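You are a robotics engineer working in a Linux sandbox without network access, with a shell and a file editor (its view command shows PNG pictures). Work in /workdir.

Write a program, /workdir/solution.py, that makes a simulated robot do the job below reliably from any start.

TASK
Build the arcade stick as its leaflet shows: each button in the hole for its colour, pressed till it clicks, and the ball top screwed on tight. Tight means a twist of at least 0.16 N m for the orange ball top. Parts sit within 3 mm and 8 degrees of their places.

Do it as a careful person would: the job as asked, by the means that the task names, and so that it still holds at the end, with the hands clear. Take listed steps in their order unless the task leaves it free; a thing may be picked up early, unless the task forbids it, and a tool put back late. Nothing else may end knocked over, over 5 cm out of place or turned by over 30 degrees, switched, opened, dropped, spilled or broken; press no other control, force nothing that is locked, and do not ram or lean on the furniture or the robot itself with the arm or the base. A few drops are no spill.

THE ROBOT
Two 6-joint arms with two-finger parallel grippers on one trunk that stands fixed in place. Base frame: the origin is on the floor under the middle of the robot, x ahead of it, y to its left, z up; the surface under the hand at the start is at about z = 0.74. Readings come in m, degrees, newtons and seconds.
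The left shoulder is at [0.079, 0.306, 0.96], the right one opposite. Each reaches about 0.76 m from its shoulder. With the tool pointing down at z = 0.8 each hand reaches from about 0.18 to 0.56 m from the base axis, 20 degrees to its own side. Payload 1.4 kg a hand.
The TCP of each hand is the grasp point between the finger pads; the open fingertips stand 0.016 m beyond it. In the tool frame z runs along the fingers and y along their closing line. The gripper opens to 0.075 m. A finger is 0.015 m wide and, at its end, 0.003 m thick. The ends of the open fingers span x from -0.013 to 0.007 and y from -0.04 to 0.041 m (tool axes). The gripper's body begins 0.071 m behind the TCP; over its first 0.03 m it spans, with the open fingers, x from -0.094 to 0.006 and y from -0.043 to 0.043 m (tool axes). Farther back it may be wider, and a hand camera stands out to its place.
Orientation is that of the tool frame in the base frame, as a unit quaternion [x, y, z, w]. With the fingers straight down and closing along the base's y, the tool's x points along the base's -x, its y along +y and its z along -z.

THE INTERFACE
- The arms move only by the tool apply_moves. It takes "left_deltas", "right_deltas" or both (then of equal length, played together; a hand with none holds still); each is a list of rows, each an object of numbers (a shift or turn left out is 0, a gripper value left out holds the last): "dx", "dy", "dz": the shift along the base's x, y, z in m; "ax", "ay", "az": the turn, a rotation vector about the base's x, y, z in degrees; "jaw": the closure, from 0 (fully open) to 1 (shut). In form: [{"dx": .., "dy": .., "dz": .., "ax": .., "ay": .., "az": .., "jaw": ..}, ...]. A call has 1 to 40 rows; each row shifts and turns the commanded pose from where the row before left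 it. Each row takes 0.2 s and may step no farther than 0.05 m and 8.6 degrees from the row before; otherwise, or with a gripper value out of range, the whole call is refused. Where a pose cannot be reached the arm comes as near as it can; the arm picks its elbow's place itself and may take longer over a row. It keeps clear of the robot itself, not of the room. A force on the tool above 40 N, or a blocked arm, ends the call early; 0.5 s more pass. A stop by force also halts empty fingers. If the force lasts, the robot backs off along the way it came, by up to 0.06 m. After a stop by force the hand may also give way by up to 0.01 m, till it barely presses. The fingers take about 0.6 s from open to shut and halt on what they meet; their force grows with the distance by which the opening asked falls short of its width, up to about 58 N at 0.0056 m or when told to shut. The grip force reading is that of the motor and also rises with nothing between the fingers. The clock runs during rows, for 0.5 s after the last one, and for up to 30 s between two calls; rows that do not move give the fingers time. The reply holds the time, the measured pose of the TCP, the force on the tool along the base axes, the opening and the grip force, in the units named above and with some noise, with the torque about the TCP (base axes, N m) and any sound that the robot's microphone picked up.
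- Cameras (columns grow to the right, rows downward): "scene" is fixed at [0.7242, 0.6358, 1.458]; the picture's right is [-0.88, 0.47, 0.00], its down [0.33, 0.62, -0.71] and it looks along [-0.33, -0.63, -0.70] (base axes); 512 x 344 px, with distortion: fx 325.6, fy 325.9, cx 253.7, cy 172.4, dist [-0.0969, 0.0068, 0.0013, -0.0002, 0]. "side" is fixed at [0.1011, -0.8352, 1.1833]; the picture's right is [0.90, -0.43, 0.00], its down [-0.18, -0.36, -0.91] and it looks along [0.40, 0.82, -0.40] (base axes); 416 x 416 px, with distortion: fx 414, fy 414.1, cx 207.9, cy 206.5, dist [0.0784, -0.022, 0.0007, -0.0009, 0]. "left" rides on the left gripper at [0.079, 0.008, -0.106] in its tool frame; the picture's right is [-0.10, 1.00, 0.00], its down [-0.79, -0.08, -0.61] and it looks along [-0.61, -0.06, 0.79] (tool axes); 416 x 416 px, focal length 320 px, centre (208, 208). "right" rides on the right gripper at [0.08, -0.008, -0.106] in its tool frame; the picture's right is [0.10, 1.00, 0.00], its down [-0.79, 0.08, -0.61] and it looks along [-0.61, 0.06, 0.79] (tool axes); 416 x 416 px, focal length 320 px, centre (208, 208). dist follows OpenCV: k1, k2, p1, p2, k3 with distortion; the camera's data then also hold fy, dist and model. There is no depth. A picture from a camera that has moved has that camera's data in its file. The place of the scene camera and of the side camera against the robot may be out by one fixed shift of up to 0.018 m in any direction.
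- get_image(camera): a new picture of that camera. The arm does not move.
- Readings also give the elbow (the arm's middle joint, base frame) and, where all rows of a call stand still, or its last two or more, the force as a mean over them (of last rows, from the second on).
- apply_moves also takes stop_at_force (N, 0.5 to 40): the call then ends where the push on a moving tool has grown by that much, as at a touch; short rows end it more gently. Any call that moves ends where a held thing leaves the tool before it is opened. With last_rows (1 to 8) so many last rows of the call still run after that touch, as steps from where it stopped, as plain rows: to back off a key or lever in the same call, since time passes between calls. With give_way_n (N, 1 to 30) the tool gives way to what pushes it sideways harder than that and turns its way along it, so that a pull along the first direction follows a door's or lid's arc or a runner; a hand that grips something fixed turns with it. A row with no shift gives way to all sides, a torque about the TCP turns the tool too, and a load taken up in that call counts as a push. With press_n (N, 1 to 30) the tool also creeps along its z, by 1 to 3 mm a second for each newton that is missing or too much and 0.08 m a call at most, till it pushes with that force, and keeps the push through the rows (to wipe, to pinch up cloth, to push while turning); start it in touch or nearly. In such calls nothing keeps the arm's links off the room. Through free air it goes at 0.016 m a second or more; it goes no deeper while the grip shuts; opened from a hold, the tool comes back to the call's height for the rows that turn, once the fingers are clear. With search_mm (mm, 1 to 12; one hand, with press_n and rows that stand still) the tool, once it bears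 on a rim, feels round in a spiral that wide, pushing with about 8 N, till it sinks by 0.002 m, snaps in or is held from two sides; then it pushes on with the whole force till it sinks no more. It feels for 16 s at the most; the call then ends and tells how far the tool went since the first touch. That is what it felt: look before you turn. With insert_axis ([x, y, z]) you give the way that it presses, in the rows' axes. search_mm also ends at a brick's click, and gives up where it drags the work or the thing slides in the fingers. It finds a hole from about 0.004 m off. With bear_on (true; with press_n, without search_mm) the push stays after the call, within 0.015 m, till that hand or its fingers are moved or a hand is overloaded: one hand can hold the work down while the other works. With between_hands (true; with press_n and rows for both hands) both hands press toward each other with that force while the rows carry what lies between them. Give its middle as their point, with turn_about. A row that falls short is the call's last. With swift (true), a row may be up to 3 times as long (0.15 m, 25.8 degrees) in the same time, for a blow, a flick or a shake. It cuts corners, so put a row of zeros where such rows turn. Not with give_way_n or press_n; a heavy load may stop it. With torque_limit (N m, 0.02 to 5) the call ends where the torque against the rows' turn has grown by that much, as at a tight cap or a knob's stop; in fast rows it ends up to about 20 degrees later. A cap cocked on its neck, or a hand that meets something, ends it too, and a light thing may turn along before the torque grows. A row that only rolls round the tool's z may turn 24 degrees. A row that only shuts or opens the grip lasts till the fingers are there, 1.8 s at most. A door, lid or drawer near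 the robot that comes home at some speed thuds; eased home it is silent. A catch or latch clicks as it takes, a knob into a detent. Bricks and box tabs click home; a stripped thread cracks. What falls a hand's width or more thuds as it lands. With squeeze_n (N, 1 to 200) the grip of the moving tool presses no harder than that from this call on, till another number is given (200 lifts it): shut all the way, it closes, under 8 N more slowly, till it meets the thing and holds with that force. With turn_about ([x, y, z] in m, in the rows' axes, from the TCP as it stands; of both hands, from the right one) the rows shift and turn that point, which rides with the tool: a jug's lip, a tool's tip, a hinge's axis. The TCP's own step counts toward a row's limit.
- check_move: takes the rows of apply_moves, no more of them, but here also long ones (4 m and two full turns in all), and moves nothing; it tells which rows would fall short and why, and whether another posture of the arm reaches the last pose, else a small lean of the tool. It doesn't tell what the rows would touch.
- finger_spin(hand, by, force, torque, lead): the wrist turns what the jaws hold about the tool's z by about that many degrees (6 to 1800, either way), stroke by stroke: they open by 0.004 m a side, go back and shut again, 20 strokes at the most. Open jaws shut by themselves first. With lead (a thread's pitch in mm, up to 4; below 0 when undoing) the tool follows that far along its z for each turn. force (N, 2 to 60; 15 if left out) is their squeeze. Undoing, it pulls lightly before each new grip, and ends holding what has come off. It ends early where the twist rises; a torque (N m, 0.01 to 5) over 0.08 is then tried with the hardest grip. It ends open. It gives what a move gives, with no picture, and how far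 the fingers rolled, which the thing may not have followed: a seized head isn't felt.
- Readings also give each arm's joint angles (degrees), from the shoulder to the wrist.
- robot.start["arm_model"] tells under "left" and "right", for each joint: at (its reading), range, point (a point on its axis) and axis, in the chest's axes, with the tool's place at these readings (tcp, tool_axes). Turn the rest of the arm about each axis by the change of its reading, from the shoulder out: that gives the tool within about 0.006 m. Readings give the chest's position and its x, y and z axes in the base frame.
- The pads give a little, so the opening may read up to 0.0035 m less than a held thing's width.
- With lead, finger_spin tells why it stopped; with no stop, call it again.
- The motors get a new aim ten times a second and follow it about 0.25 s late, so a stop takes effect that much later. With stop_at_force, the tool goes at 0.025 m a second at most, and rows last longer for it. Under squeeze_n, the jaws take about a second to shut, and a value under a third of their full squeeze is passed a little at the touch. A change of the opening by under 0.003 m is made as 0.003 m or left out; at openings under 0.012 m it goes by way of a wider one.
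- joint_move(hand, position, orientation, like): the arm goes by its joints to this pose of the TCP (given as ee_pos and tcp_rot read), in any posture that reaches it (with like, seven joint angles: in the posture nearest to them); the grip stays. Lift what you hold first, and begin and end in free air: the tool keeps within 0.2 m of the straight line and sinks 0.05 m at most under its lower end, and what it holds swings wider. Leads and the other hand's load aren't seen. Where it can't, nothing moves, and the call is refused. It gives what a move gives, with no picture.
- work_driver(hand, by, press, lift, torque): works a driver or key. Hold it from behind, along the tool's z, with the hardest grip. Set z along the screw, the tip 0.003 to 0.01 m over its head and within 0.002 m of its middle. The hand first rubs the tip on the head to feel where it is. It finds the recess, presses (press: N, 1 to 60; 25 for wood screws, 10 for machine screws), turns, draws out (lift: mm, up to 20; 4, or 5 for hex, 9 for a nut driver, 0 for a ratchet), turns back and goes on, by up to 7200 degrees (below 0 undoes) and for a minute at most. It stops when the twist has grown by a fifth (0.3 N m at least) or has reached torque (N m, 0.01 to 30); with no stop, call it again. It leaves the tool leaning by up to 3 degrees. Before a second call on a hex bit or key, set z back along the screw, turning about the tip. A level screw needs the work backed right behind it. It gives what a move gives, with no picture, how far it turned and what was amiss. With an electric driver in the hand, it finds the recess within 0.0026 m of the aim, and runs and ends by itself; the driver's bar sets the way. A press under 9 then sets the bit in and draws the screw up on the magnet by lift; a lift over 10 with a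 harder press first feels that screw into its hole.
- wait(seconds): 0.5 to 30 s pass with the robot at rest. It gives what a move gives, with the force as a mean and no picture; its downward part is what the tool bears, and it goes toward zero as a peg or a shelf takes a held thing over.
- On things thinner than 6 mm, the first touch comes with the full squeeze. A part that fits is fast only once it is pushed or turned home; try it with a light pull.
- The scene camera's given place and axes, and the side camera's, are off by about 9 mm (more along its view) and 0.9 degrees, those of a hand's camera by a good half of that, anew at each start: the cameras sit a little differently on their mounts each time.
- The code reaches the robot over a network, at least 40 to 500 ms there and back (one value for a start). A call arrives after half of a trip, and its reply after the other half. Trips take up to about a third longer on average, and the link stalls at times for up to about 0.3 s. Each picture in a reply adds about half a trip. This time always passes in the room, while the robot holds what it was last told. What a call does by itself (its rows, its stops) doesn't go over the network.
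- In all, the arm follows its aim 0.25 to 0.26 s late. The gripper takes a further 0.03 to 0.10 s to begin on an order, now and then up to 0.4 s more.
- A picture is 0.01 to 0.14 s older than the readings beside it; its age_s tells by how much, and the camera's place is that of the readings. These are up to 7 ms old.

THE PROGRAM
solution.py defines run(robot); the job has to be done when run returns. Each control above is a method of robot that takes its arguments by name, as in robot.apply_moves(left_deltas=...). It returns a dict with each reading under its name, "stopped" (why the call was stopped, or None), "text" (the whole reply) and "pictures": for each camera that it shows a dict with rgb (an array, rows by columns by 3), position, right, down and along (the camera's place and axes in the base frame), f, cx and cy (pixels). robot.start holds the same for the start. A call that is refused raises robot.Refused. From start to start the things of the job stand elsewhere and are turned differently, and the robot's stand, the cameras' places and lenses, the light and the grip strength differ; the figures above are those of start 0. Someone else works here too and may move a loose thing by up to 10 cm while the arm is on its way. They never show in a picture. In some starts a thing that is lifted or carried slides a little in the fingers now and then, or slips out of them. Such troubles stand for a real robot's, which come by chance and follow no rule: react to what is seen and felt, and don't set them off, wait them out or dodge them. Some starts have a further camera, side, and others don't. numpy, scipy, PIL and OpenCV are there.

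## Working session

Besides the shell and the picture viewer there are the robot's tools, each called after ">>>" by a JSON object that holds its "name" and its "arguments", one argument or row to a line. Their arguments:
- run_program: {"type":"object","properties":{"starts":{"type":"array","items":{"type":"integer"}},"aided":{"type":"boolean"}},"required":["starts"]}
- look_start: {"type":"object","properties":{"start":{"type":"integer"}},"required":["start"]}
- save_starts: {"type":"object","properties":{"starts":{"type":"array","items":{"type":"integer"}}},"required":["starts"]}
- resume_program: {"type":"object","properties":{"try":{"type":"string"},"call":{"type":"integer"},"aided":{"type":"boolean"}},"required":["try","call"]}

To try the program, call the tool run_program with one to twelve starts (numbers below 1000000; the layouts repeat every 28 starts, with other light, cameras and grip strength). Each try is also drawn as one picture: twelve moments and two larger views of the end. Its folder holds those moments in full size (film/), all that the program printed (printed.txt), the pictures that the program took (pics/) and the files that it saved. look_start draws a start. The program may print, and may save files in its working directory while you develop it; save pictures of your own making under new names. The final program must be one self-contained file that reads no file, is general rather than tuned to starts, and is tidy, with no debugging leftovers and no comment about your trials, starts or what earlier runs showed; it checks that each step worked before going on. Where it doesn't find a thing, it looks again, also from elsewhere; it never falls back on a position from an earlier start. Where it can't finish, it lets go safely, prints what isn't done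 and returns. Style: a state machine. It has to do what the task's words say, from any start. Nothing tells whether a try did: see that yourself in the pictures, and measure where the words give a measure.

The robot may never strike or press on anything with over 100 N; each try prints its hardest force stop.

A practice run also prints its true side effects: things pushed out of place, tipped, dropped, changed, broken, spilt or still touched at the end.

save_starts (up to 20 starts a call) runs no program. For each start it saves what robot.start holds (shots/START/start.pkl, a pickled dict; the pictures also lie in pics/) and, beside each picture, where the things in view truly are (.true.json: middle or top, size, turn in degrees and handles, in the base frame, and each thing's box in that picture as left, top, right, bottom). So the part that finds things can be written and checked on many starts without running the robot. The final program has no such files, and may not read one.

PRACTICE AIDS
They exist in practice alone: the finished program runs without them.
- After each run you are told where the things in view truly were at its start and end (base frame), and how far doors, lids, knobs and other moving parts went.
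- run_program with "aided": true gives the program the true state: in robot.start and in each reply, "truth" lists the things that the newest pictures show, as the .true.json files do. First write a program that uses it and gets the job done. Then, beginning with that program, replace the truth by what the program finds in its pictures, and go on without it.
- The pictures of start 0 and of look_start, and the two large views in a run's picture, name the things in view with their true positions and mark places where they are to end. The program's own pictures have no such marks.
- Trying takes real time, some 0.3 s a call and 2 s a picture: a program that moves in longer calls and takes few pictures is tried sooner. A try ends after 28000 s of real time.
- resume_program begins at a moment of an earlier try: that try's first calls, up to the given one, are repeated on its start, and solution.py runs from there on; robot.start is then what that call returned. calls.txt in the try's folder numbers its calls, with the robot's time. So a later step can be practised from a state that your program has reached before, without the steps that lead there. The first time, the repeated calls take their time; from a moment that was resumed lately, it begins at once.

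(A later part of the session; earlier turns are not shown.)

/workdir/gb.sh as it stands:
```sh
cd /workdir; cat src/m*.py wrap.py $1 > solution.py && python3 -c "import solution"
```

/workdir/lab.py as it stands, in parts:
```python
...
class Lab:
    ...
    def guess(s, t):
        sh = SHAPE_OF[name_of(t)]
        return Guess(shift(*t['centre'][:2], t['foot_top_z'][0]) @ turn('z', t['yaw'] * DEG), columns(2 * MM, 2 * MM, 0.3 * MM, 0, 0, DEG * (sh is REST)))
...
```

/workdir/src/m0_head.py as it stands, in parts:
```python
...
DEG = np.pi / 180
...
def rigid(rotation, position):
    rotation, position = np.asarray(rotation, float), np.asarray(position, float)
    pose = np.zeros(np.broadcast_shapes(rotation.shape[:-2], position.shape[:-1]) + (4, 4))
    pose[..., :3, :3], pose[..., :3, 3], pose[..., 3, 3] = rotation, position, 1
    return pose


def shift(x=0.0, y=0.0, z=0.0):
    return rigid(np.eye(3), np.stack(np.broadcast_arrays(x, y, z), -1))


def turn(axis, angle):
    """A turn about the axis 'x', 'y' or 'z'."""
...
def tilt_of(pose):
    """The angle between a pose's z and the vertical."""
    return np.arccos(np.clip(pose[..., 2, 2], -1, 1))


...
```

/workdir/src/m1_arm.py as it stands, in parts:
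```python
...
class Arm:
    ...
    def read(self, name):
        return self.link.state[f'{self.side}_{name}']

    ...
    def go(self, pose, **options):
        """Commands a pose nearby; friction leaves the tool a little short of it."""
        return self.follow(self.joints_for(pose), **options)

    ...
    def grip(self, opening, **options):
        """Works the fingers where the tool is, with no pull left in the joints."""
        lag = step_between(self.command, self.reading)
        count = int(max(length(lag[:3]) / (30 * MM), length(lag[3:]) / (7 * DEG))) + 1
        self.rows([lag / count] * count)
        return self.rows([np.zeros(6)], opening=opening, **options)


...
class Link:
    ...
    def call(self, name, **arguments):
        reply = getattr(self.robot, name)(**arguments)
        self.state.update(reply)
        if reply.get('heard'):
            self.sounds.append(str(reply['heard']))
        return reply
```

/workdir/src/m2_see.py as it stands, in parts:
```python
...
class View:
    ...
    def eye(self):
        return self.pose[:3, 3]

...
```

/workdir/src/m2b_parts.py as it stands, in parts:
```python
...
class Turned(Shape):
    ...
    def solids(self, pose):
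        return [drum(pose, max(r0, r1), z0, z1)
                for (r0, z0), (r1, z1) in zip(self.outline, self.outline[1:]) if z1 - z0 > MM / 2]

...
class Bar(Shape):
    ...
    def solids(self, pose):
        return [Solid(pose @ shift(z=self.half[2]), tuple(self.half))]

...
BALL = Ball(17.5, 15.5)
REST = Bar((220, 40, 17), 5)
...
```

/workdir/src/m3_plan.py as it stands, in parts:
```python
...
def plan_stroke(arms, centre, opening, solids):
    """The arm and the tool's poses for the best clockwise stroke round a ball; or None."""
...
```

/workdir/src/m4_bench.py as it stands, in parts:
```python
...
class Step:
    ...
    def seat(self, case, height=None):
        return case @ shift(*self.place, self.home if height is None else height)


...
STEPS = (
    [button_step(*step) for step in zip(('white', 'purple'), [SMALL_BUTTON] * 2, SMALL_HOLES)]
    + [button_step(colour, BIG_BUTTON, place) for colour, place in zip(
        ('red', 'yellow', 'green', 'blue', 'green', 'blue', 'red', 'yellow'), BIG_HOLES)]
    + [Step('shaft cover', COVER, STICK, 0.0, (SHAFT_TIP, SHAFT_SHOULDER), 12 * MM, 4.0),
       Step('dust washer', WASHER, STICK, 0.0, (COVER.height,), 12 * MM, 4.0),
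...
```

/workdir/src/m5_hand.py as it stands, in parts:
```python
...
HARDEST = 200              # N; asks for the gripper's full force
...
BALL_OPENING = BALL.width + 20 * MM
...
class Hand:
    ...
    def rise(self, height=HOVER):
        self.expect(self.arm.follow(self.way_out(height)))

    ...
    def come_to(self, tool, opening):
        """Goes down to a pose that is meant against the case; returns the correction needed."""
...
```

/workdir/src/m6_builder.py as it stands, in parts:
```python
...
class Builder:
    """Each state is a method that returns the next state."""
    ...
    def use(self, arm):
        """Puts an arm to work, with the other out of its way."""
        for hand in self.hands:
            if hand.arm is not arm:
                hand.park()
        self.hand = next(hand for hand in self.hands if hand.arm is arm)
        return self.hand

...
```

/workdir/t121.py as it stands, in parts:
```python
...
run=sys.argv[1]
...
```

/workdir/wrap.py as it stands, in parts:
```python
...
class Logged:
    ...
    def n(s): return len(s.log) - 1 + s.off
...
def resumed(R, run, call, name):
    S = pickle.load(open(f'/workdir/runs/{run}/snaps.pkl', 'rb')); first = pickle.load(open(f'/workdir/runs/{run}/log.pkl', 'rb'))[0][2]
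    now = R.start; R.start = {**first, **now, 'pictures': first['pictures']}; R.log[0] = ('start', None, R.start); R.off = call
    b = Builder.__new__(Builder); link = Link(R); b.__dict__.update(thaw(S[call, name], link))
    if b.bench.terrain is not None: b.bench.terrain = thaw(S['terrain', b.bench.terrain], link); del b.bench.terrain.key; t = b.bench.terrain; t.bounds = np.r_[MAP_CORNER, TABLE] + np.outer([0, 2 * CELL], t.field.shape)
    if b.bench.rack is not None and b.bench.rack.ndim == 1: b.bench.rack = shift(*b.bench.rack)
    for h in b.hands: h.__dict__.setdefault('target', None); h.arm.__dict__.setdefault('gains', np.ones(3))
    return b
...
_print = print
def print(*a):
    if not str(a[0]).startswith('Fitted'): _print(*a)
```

```bash
cd /workdir && cat e13.py; grep -n "def resumed" -A22 wrap.py | cut -c1-200; grep -v colour runs/052_start253/trace.txt | tail -12; grep -n "def plan_stroke" -A28 src/m3_plan.py
```

```text
def main(R):
    b = resumed(R, '048_start205', 195, 'plan')
    hand = b.use(b.hands[1].arm); arm = hand.arm
    for lean in (62, 68, 75, 82):
        best = None
        for x in np.arange(0.60, 0.78, 0.01):
            for y in np.arange(-0.5, -0.1, 0.01):
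                t = tool_pose([x, y, 0.8], bearing(np.array([x, y, 0]) - arm.chain.base), lean * DEG)
                B = hand_balls(arm, 0.03); low = (carry(t, B[:, :3])[:, 2] - B[:, 3]).min()
                t = shift(z=TABLE - low) @ t
                q = arm.joints_for(t)[None]
                if arm.slack(q)[0] < 8 * DEG: continue
                P = carry(t, B[:, :3]); room = min((s.distance(P) - B[:, 3]).min() for s in b.bench.solids())
                if best is None or room > best[0]: best = (room, t)
        room, t = best
        try:
            hand.travel(shift(z=0.03) @ t, 0.03)
        except Setback as e:
            print(lean, e); continue
        arm.descend(shift(z=0.01) @ t)
        out = []
        for k in range(14):
            arm.rows([np.r_[0, 0, -0.0015, 0, 0, 0]] * 2)
            P = arm.pose; B = hand_balls(arm, 0.03); h = carry(P, B[:, :3])[:, 2] - B[:, 3] - TABLE
            out.append('%.1f/%.1f/%.1f' % (h[-1] * 1e3, h[:-2].min() * 1e3, arm.read('wrist_force')[2]))
            if arm.read('wrist_force')[2] > 7: break
        print(lean, 'room %.0f' % (room * 1e3), t[:3, 3].round(3), 'lean now %.1f' % (180 - tilt_of(P) / DEG), *out)
        R.get_image(camera='scene')
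        arm.go(shift(z=0.05) @ arm.pose)
    return b
94:def resumed(R, run, call, name):
95-    S = pickle.load(open(f'/workdir/runs/{run}/snaps.pkl', 'rb')); first = pickle.load(open(f'/workdir/runs/{run}/log.pkl', 'rb'))[0][2]
96-    now = R.start; R.start = {**first, **now, 'pictures': first['pictures']}; R.log[0] = ('start', None, R.start); R.off = call
97-    b = Builder.__new__(Builder); link = Link(R); b.__dict__.update(thaw(S[call, name], link))
98-    if b.bench.terrain is not None: b.bench.terrain = thaw(S['terrain', b.bench.terrain], link); del b.bench.terrain.key; t = b.bench.terrain; t.bounds = np.r_[MAP_CORNER, TABLE] + np.outer([0, 2 *
99-    if b.bench.rack is not None and b.bench.rack.ndim == 1: b.bench.rack = shift(*b.bench.rack)
100-    for h in b.hands: h.__dict__.setdefault('target', None); h.arm.__dict__.setdefault('gains', np.ones(3))
101-    return b
102-def go(b, state):
103-    first = b.look_around
104-    def once(): del b.look_around; return state
105-    b.look_around = once; b.run()
106-_print = print
107-def print(*a):
108-    if not str(a[0]).startswith('Fitted'): _print(*a)
436-437 inspect 1s 0.82/1.2 0.82/1.0 
491    stop stopped in row 15 (right hand): the torque grew by the amoun [(-4.0, 0.74), (-117.0, 0.828)]
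498    stop stopped in row 4 (right hand): the torque grew by the amount [(-4.0, 0.74), (-117.0, 0.828)]
505    stop stopped in row 4 (right hand): the torque grew by the amount [(-4.0, 0.74), (-117.0, 0.828)]
437-509 screw 101s 0.80/1.3 0.80/2.2 
509-509 choose 0s  === palm rest 
509-516 study 6s 0.73/0.5 0.71/1.3 
516-516 plan 11s  left cost 14.0 lean 20 direct
516-525 pick 7s 0.71/1.3 0.74/1.3 0.67/1.5 
525-534 bring 14s 0.69/1.2 0.69/0.6 0.69/0.6 
534-535 inspect 1s 0.69/3.6 0.71/2.3 
535-540 finish 4s  
290:def plan_stroke(arms, centre, opening, solids):
291-    """The arm and the tool's poses for the best clockwise stroke round a ball; or None."""
292-    plans = []
293-    for arm in arms:
294-        for tools in tools_about(arm, centre, 7 * MM, range(-12, 50, 6)):
295-            costs = posture_costs(arm, tools, opening, solids)
296-            runs, _ = ndimage.label(costs < 5.5)
297-            longest = runs == np.bincount(runs, runs > 0).argmax()
298-            if runs.any() and longest.sum() > 8:
299-                merit = min(longest.sum(), 40) / (2 + costs[longest].mean())
300-                plans.append((merit, arm, tools[longest][-40:]))
301-    return max(plans, key=lambda plan: plan[0])[1:] if plans else None
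302-
303-
304-def dragged(case, way):
305-    """About where the case ends when it is slid over the table by its shaft."""
306-    for _ in range(8):
307-        lever = case[:3, :2] @ STICK
308-        spin = np.cross(lever, way / 8) / (0.125 ** 2 + lever @ lever)
309-        case = displaced(case, np.r_[way / 8 - np.cross(spin, lever), spin])
310-    return case
```

```bash
cd /workdir && cat > e14.py <<'E'
def main(R):
    b = resumed(R, '052_start253', 509, 'choose')
    step = STEPS[12]
    centre = step.seat(b.bench.case)[:3, 3] + BALL.middle
    arm, stroke = plan_stroke(b.arms, centre, BALL_OPENING, b.bench.solids())
    hand = b.use(arm); mid = stroke[len(stroke) // 2]
    mid = hand.come_to(mid, BALL_OPENING) @ mid
    arm.grip(0, squeeze_n=HARDEST)
    def ball():
        T = b.link.call('get_image', camera='scene')['truth']
        return next(t['yaw'] for t in T if 'ball' in t['name'])
    def at(a):
        arm.go(rigid(np.eye(3), centre) @ turn('z', a * DEG) @ rigid(np.eye(3), -centre) @ mid)
        b.link.call('wait', seconds=1)
        return '%d: Tz %.2f ball %.0f' % (a, arm.read('ft_torque')[2], ball())
    print('lean', round(180 - tilt_of(mid) / DEG))
    print(*[at(a) for a in (0, 1, 2, 3, 4, 5, 6, 8, 10, 13, 16, 20, 24, 28, 32, 36)], sep=' | ')
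    arm.grip(BALL_OPENING); hand.rise()
    return b
E
sh gb.sh e14.py
```

```text
(no output)
```

>>> {"name": "resume_program", "arguments": {
  "try": "052_start253",
  "call": 509,
  "aided": true
}}

```text
start 253: the program crashed; ended at 1319 s after 54 calls; force stops 0; side effects: stick ball is still touched; picture: runs/053_start253/film.png
truly, at the start (base frame, m): grey arcade stick case middle [0.45, -0.03, 0.789], turned -4.0 degrees; black shaft cover middle [0.453, 0.129, 0.755], turned -38.0 degrees; white dust washer middle [0.639, 0.304, 0.755], turned -85.0 degrees; wooden palm rest middle [0.576, 0.457, 0.748], turned -25.0 degrees; red arcade button middle [0.743, -0.131, 0.756], turned 16.0 degrees; yellow arcade button middle [0.292, 0.315, 0.756], turned -137.0 degrees; green arcade button middle [0.699, -0.284, 0.756], turned 48.0 degrees; blue arcade button middle [0.632, -0.176, 0.756], turned -20.0 degrees; green arcade button middle [0.487, 0.254, 0.756], turned -144.0 degrees; blue arcade button middle [0.214, -0.074, 0.756], turned 49.0 degrees; red arcade button middle [0.438, -0.211, 0.756], turned 159.0 degrees; yellow arcade button middle [0.314, 0.138, 0.756], turned -124.0 degrees; small white arcade button middle [0.546, -0.236, 0.756], turned 80.0 degrees; small purple arcade button middle [0.383, 0.118, 0.756], turned 53.0 degrees; orange ball top middle [0.531, 0.155, 0.756], turned -87.0 degrees; black pickup middle [0.48, -0.44, 0.757], turned -90.0 degrees
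truly, at the end (base frame, m): grey arcade stick case middle [0.45, -0.03, 0.789], turned -4.0 degrees; black shaft cover middle [0.355, -0.009, 0.811], turned -64.0 degrees; white dust washer middle [0.356, -0.009, 0.797], turned -138.0 degrees; wooden palm rest middle [0.576, 0.457, 0.748], turned -25.0 degrees; red arcade button middle [0.526, -0.043, 0.791], turned 36.0 degrees; yellow arcade button middle [0.566, -0.054, 0.791], turned -117.0 degrees; green arcade button middle [0.443, -0.05, 0.791], turned 80.0 degrees; blue arcade button middle [0.569, -0.012, 0.791], turned -18.0 degrees; green arcade button middle [0.529, -0.001, 0.791], turned -171.0 degrees; blue arcade button middle [0.485, -0.04, 0.791], turned -168.0 degrees; red arcade button middle [0.446, -0.008, 0.791], turned -100.0 degrees; yellow arcade button middle [0.488, 0.001, 0.791], turned -128.0 degrees; small white arcade button middle [0.33, 0.055, 0.791], turned 52.0 degrees; small purple arcade button middle [0.395, 0.051, 0.791], turned -31.0 degrees; orange ball top middle [0.356, -0.009, 0.845], turned -84.0 degrees; lever parts board middle [0.611, 0.301, 0.747], turned -85.0 degrees
lean 1
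Traceback (most recent call last):
  File "solution.py", line 2893, in run
    b = main(R)
  File "solution.py", line 2928, in main
    print(*[at(a) for a in (0, 1, 2, 3, 4, 5, 6, 8, 10, 13, 16, 20, 24, 28, 32, 36)], sep=' | ')
    ~~~~~^^^^^^^^^^^^^^^^^^^^^^^^^^^^^^^^^^^^^^^^^^^^^^^^^^^^^^^^^^^^^^^^^^^^^^^^^^^^^^^^^^^^^^^
TypeError: print() got an unexpected keyword argument 'sep'
```

```bash
cd /workdir && sed -i "s/print(\*\[at(a) for a in (\(.*\))\], sep=' | ')/print(' | '.join([at(a) for a in (\1)]))/" e14.py && grep -n "at(a) for" e14.py && sh gb.sh e14.py
```

```text
17:    print(' | '.join([at(a) for a in (0, 1, 2, 3, 4, 5, 6, 8, 10, 13, 16, 20, 24, 28, 32, 36)]))
```

>>> {"name": "resume_program", "arguments": {
  "try": "052_start253",
  "call": 509,
  "aided": true
}}

```text
start 253: the program ran to its end; ended at 1323 s after 59 calls; force stops 0; side effects: none; picture: runs/054_start253/film.png
truly, at the start (base frame, m): grey arcade stick case middle [0.45, -0.03, 0.789], turned -4.0 degrees; black shaft cover middle [0.453, 0.129, 0.755], turned -38.0 degrees; white dust washer middle [0.639, 0.304, 0.755], turned -85.0 degrees; wooden palm rest middle [0.576, 0.457, 0.748], turned -25.0 degrees; red arcade button middle [0.743, -0.131, 0.756], turned 16.0 degrees; yellow arcade button middle [0.292, 0.315, 0.756], turned -137.0 degrees; green arcade button middle [0.699, -0.284, 0.756], turned 48.0 degrees; blue arcade button middle [0.632, -0.176, 0.756], turned -20.0 degrees; green arcade button middle [0.487, 0.254, 0.756], turned -144.0 degrees; blue arcade button middle [0.214, -0.074, 0.756], turned 49.0 degrees; red arcade button middle [0.438, -0.211, 0.756], turned 159.0 degrees; yellow arcade button middle [0.314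, 0.138, 0.756], turned -124.0 degrees; small white arcade button middle [0.546, -0.236, 0.756], turned 80.0 degrees; small purple arcade button middle [0.383, 0.118, 0.756], turned 53.0 degrees; orange ball top middle [0.531, 0.155, 0.756], turned -87.0 degrees; black pickup middle [0.48, -0.44, 0.757], turned -90.0 degrees
truly, at the end (base frame, m): grey arcade stick case middle [0.45, -0.03, 0.789], turned -4.0 degrees; black shaft cover middle [0.355, -0.009, 0.811], turned -64.0 degrees; white dust washer middle [0.356, -0.009, 0.797], turned -138.0 degrees; wooden palm rest middle [0.576, 0.457, 0.748], turned -25.0 degrees; red arcade button middle [0.526, -0.043, 0.791], turned 36.0 degrees; yellow arcade button middle [0.566, -0.054, 0.791], turned -117.0 degrees; green arcade button middle [0.443, -0.05, 0.791], turned 80.0 degrees; blue arcade button middle [0.569, -0.012, 0.791], turned -18.0 degrees; green arcade button middle [0.529, -0.001, 0.791], turned -171.0 degrees; blue arcade button middle [0.485, -0.04, 0.791], turned -168.0 degrees; red arcade button middle [0.446, -0.008, 0.791], turned -100.0 degrees; yellow arcade button middle [0.488, 0.001, 0.791], turned -128.0 degrees; small white arcade button middle [0.33, 0.055, 0.791], turned 52.0 degrees; small purple arcade button middle [0.395, 0.051, 0.791], turned -31.0 degrees; orange ball top middle [0.356, -0.009, 0.845], turned -83.0 degrees; lever parts board middle [0.611, 0.301, 0.747], turned -85.0 degrees
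lean 1
0: Tz -0.06 ball -117 | 1: Tz -0.09 ball -117 | 2: Tz -0.22 ball -117 | 3: Tz -0.21 ball -117 | 4: Tz -0.22 ball -116 | 5: Tz -0.27 ball -115 | 6: Tz -0.28 ball -114 | 8: Tz -0.25 ball -112 | 10: Tz -0.18 ball -110 | 13: Tz -0.19 ball -107 | 16: Tz -0.19 ball -104 | 20: Tz -0.18 ball -100 | 24: Tz -0.07 ball -95 | 28: Tz 0.00 ball -91 | 32: Tz -0.06 ball -87 | 36: Tz -0.05 ball -83
calls 566 clock 1322 real 36 MB [117] setbacks {} off: ['palm rest 579/0']; worst of the rest 1.5 []
```

```bash
cd /workdir; sed -n 150,288p src/m3_plan.py; grep -n "def spots_for" -A45 src/m4b_find.py; grep -n "def shows_underside" -A22 src/m*.py | cut -d- -f3-; grep -n "class Bar" -A45 src/m2b_parts.py
```

```text
# Choosing how to move a part

HOVER = 50 * MM
TRANSFER_COST = 5.0
HEADING_STEP = 4 * DEG


def on_table(pose):
    return pose[..., 2, 3] < TABLE + CASE_HEIGHT - 12 * MM


def on_rails(washer):
    return abs(washer[2, 3] - TABLE - RAILS_HEIGHT) < 6 * MM and tilt_of(washer) < 5 * DEG


def way_up(tool):
    """The direction in which the hand comes to a part and leaves: over the case, straight up."""
    return unit(UP - tool[..., :3, 2] * on_table(tool)[..., None])


def posture_costs(arm, tools, opening, solids, care=0.0):
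    """What speaks against each of a stack of tool poses; care is the extra weight of their lean."""
    costs = np.full(len(tools), np.inf)
    index = np.flatnonzero(tilt_of(tools) > np.pi - 64 * DEG)
    if len(index):
        index = index[arm.slack(arm.joints_for(tools[index])) > DEG]
    if not len(index):
        return costs
    rises = way_up(tools[index]) * np.array([0, 0.4, 1])[:, None, None] * HOVER
    q = arm.joints_for(rigid(np.eye(3), rises) @ tools[index])
    slack = arm.slack(q).min(0)
    room = clearance(arm, q.reshape(-1, 6), hand_balls(arm, opening), solids, 12 * MM)
    room = room.reshape(3, -1).min(0)
    lean = np.pi - tilt_of(tools[index])
    costs[index] = (9 * np.maximum(1 - slack / (9 * DEG), 0) ** 4 + 8 * (1 - room / (12 * MM)) ** 2
                    + (lean / (40 * DEG)) ** 2 + care * (lean / (30 * DEG)) ** 2
                    + ((q[0, :, 4] - np.pi / 2) / (45 * DEG)) ** 2 + (q[0, :, 5] / (100 * DEG)) ** 2
                    + np.where((room < -0.5 * MM) | (slack < 0), np.inf, 0))
    for pose in arm.shunned:
        costs += 6 * is_near(pose, tools, 30 * MM, 20 * DEG)
    return costs


def holding_costs(arm, shape, pose, solids, care=0.0):
    """For each grasp, what speaks against holding a part so at this pose, and the tool's pose."""
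    racked = shape is WASHER and on_rails(pose)
    if isinstance(shape, Turned) and not racked:
        favoured = UP if np.sin(tilt_of(pose)) > 0.14 else pose[:3, 3] - arm.chain.base
        pose = pose @ turn('z', bearing(favoured @ pose[:3, :3]))
    slants = shape.slants if on_table(pose) else np.zeros(1)
    slanted = shift(*shape.middle) @ turn('x', slants) @ shift(*-shape.middle)
    tools = ((pose @ shape.likes)[:, None] @ slanted).reshape(-1, 1, 4, 4) @ shape.grasps
    costs = posture_costs(arm, tools.reshape(-1, 4, 4), shape.width + FINGER_ROOM, solids, care)
    costs = costs.reshape(tools.shape[:2])
    costs += np.tile(abs(slants) / (2 * DEG), len(shape.likes))[:, None]
    if racked:         # the pads must not pinch the rails' corners along with the washer
        corner = abs(tools[..., :2, 1] @ pose[:2, :2]) @ RAILS_HALF
        costs += np.maximum(corner - 16 * MM, 0) / (0.2 * MM)
    best = costs.argmin(0), np.arange(len(shape.grasps))
    return costs[best], tools[best]


@cache
def grasp_costs(arm, shape):
    """What speaks against each grasp, wherever the part is."""
    balls = hand_balls(arm, shape.width + FINGER_ROOM)
    room = [solid.distance(carry(shape.grasps, balls[:, :3])) - balls[:, 3]
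            for solid in shape.solids(np.eye(4))]
    return np.where(np.min(room, (0, 2)) > 0, shape.grasp_costs, np.inf)


@dataclass
class Transfer:
    """One arm takes a part with the tool at a pose, and brings it to a spot or else to its seat."""
    cost: float
    arm: Arm
    take: np.ndarray
    spot: np.ndarray


def plan_transfer(arms, step, pose, seat, find_spots, solids, direct=True):
    """The first transfer on the cheapest way from where a part is to its seat.

    The way may lead over spots: poses at which the part is set down and taken anew. Unless
    direct is true, it has to lead over one at which the part stands upright.
    """
    shape = step.shape

    def options(pose, care=0.0):
        costs, tools = zip(*(holding_costs(arm, shape, pose, solids, care) for arm in arms))
        return np.concatenate(costs), np.concatenate(tools)

    taking, takes = options(pose)
    grasping = np.concatenate([grasp_costs(arm, shape) for arm in arms])
    seating = options(seat, step.care)[0] + grasping
    onward, goals = seating + (0 if direct else np.inf), np.full(len(seating), -1)
    least_by_spot = taking.min() + seating.min() + TRANSFER_COST + 1
    spots = find_spots() if (taking + onward).min() > least_by_spot else []
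    if spots:
        resting = np.array([options(spot)[0] for spot in spots])
        trusted = np.array([[direct or tilt_of(spot) < DEG] for spot in spots])
        for _ in range(3):
            remaining = (resting + np.where(trusted, np.minimum(seating, onward), onward)).min(1)
            by_spot = resting + grasping + TRANSFER_COST + remaining[:, None]
            better = by_spot.min(0) < onward
            onward[better], goals[better] = by_spot.min(0)[better], by_spot.argmin(0)[better]
    k = (taking + onward).argmin()
    return Transfer(taking[k] + onward[k], arms[k // len(shape.grasps)], takes[k],
                    spots[goals[k]] if goals[k] >= 0 else None)


def plan_delivery(arm, part, goals, solids, care=0.0):
    """The best pose of the tool at which the part that it holds is at one of the goals; or None."""
    likes = part.shape.likes
    if isinstance(part.shape, Turned):
        likes = (likes[:, None] @ turn('z', np.arange(5) * 3 * DEG)).reshape(-1, 4, 4)
    tools = (np.reshape(goals, (-1, 1, 4, 4)) @ likes @ invert(part.guess.pose)).reshape(-1, 4, 4)
    costs = posture_costs(arm, tools, part.shape.width + FINGER_ROOM, solids, care)
    return tools[costs.argmin()] if np.isfinite(costs).any() else None


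def tools_about(arm, point, beyond, pitches):
    """Tool poses (pitches x headings, clockwise) that have a point so far beyond their TCP."""
    headings = bearing(point - arm.chain.base) + np.arange(27, -28, -1) * HEADING_STEP
    return tool_pose(point, headings, np.array(pitches)[:, None] * DEG) @ shift(z=-beyond)


def plan_touch(arms, point, beyond, opening, solids):
    """The arm and the tool's pose, as upright as may be, with which to get at a point; or None.

    The first of the arms is preferred.
    """
    plans = []
    for arm in arms:
        tools = tools_about(arm, point, beyond, range(-30, 61, 5))[:, ::3].reshape(-1, 4, 4)
        costs = posture_costs(arm, tools, opening, solids, care=2) + 2 * (arm is not arms[0])
        plans += [(costs.min(), arm, tools[costs.argmin()])] * bool(np.isfinite(costs).any())
    return min(plans, key=lambda plan: plan[0])[1:] if plans else None

435:def spots_for(bench, part, lying):
436-    """Poses in which a part can be set down: standing, and if need be on its side."""
437-    shape, solids = part.shape, bench.solids(part)
438-    if bench.rack is not None:
439-        if shape is WASHER and not lying:
440-            return [bench.rack]
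441-        solids.append(drum(bench.rack, 90 * MM, -0.1, 0.1))
442-    places = free_places(bench, solids, min(length(shape.hull()[:, :2]).max(), 55 * MM) + 25 * MM)
443-    yaws = np.arange(0, 180, 20 if shape is REST else 180) * DEG
444-    ways = [(place, yaw, 0.0) for place in places for yaw in yaws]
445-    if lying:
446-        ways += [(place, yaw * DEG, tilt) for place in places[:3] for yaw in range(0, 360, 45)
447-                 for tilt in ((np.pi / 2,) if shape in (BALL, REST) else shape.lies)]
448-    spots = [shape.lying(*way, TABLE) for way in ways]
449-    if shape is REST:
450-        line = np.linspace(-1, 1, 12)[:, None] * [REST.half[0], 0, 0] + REST.middle
451-        spots = [spot for spot in spots
452-                 if min(solid.distance(carry(spot, line)).min() for solid in solids) > 40 * MM
453-                 and bench.terrain.is_bare(carry(spot, line)).all()]
454-    return spots
src/m4b_find.py:285:def shows_underside(views, rest):
    """Whether the views show the palm rest's grey underside where its wooden top should be."""
    top, shares = carry(rest, REST.hull() * [0.9, 0.5, 0] + REST.height * UP), []
    for view in views:
        warmth, pixels = np.log(view.rgb + 8) @ np.float32([1, 0, -1]), view.project(top)
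        on_top = sample(warmth, pixels[None])[0][view.shows(pixels, 2)]
        shares += list(on_top / np.percentile(warmth, 70))
    return np.median(shares or 1) < 0.3


def along_rails(views, washer):
    """The washer's pose, turned so that its x runs along the rails on which it lies."""
    foot = shift(*washer[:2, 3], TABLE)

    def merit(yaw):
        board = foot @ turn('z', yaw) @ shift(y=-RAILS_PLACE)
        doubt = transfer(foot[:3, 3], board[:3, 3]) @ columns(MM, MM, 0, 0, 0, 3 * DEG)
        fits = [fit_part(view, BOARD, Guess(board, doubt), draws=3) for view in views]
        return sum(fit.merit for fit in fits), np.mean([
            yaw + step_between(board, fit.pose)[5] for fit in fits])

    _, yaw = max(map(merit, np.arange(0, 360, 8) * DEG))
    return shift(*washer[:3, 3]) @ turn('z', yaw)
102:class Bar(Shape):
103-    """A block that is held across its y, given by its sizes and the rounding of its top (mm)."""
104-
105-    faces, slants = (0, 1, 0), np.array([0, -3, 3, -6, 6]) * DEG
106-
107-    def __init__(self, sizes, rounding):
108-        self.half, self.rounding = np.array(sizes) * MM / 2, rounding * MM
109-        holds = [(along, 0, 12, (along / 30) ** 2) for along in range(-90, 91, 15)]
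110-        super().__init__(*2 * self.half[1:], self.half[2], holds, np.arange(-180, 180, 5), 2)
111-
112-    def solids(self, pose):
113-        return [Solid(pose @ shift(z=self.half[2]), tuple(self.half))]
114-
115-    def hull(self):
116-        x, y, z = self.half
117-        return np.array(list(itertools.product(np.linspace(-x, x, 12), (-y, y), (0, 2 * z))))
118-
119-    def edges(self, eye):
120-        """Only the outline: the rounded edges within it do not show."""
121-        points, tangents, eye = [], [], eye - self.half[2] * UP
122-        for axis, across in enumerate(([1, 2], [0, 2], [0, 1])):
123-            count = int(np.clip(self.half[axis] / (1.5 * MM), 4, 40))
124-            for signs in itertools.product((-1, 1), repeat=2):
125-                rounding = self.rounding * (axis == 2 or signs[1] > 0)
126-                middle = (self.half[across] - rounding) * signs
127-                toward = (eye[across] - middle) @ [1, 1j]
128-                grazing = np.arccos(min(rounding / abs(toward), 1))
129-                angles = np.angle(toward) + np.array([-grazing, grazing])
130-                normals = np.c_[np.cos(angles), np.sin(angles)]
131-                for normal in normals[(normals * signs > 0).all(1)]:
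132-                    line = np.zeros((count, 3))
133-                    line[:, across] = middle + rounding * normal
134-                    line[:, axis] = np.linspace(-1, 1, count) * (self.half[axis] - self.rounding)
135-                    points.append(line + self.half[2] * UP)
136-                    tangents.append(np.tile(np.eye(3)[axis], (count, 1)))
137-        points = np.vstack(points)
138-        return points, np.vstack(tangents), np.ones(len(points))
139-
140-
141-def button_shape(body, flange, cap):
142-    head = [(flange, 21), (flange, 23.8), (cap, 25.6), (cap, 29.9), (cap / 2, 32.2), (0, 33)]
143-    shape = Turned([(body, 0), (body, 21)] + head, grip=22.5, smooth=(1, 6))
144-    shape.head = Turned(head, grip=22.5, smooth=(4,))
145-    shape.stands, shape.lies = (0.0, np.pi), (np.arctan2(21, flange - body),)
146-    return shape
147-
```

```bash
cd /workdir && cat g2.py; echo ----; cat g4.py; cat gb.sh
```

```text
def main(R):
    b = Builder(R); b.run(); return b
----
def main(R):
    rng = np.random.default_rng(int(abs(R.start['left_ee_pos'][0] * 1e4) + abs(R.start['right_ee_pos'][1] * 1e7)))
    plan = set(rng.choice(10, NB, replace=False).tolist()) | {k for k in range(10, 14) if rng.random() < PK[k - 10]}
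    b = Builder(R); call = b.link.call
    def chaos(name, **k):
        key = next((x for x in k if x.endswith('_deltas')), None)
        if key and STATE == 'bring' and b.hand.part and b.progress in plan and len(k[key]) > 5:
            plan.discard(b.progress); rows = k[key]; n = int(rng.integers(1, min(len(rows) - 2, 18)))
            rows = [dict(r) for r in rows[:n + 3]]; rows[n]['jaw'] = 1 - (b.hand.part.shape.width + 0.008) / 0.075
            call(name, **{key: rows}); r = dict(call(name, **{key: [{'jaw': 1.0}]}))
            _print('DROP', b.step.name, R.n(), np.round(r[key[:-7] + '_ee_pos'], 2)); r['stopped'] = 'dropped'
            return r
        return call(name, **k)
    b.link.call = chaos
    b.run(); return b
NB, PK = 2, (0.7, 0.7, 0.6, 0.8)
cd /workdir; cat src/m*.py wrap.py $1 > solution.py && python3 -c "import solution"
```

```bash
cd /workdir && cat > g5.py <<'E'
def main(R):
    "Turns the palm rest over before it is fitted, and forgets that."
    b = Builder(R); st = {'lie': 0}
    plan0, bring0 = b.plan, b.bring
    def plan():
        if b.step.shape is REST and st['lie'] == 0:
            st['lie'] = 1
            g = b.part.guess; g.pose = g.pose @ shift(z=REST.height) @ turn('x', np.pi)
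        if b.step.shape is REST and st['lie'] == 1 and tilt_of(b.part.guess.pose) < 10 * DEG:
            st['lie'] = 2; _print('FLIPPED', R.n()); b.focus = b.part.place; b.bench.loose.remove(b.part); return b.search
        return plan0()
    def bring():
        if b.step.shape is REST and st['lie'] == 1: return b.put_aside
        return bring0()
    b.plan, b.bring = plan, bring
    b.run(); return b
E
sh gb.sh g5.py
```

```text
(no output)
```

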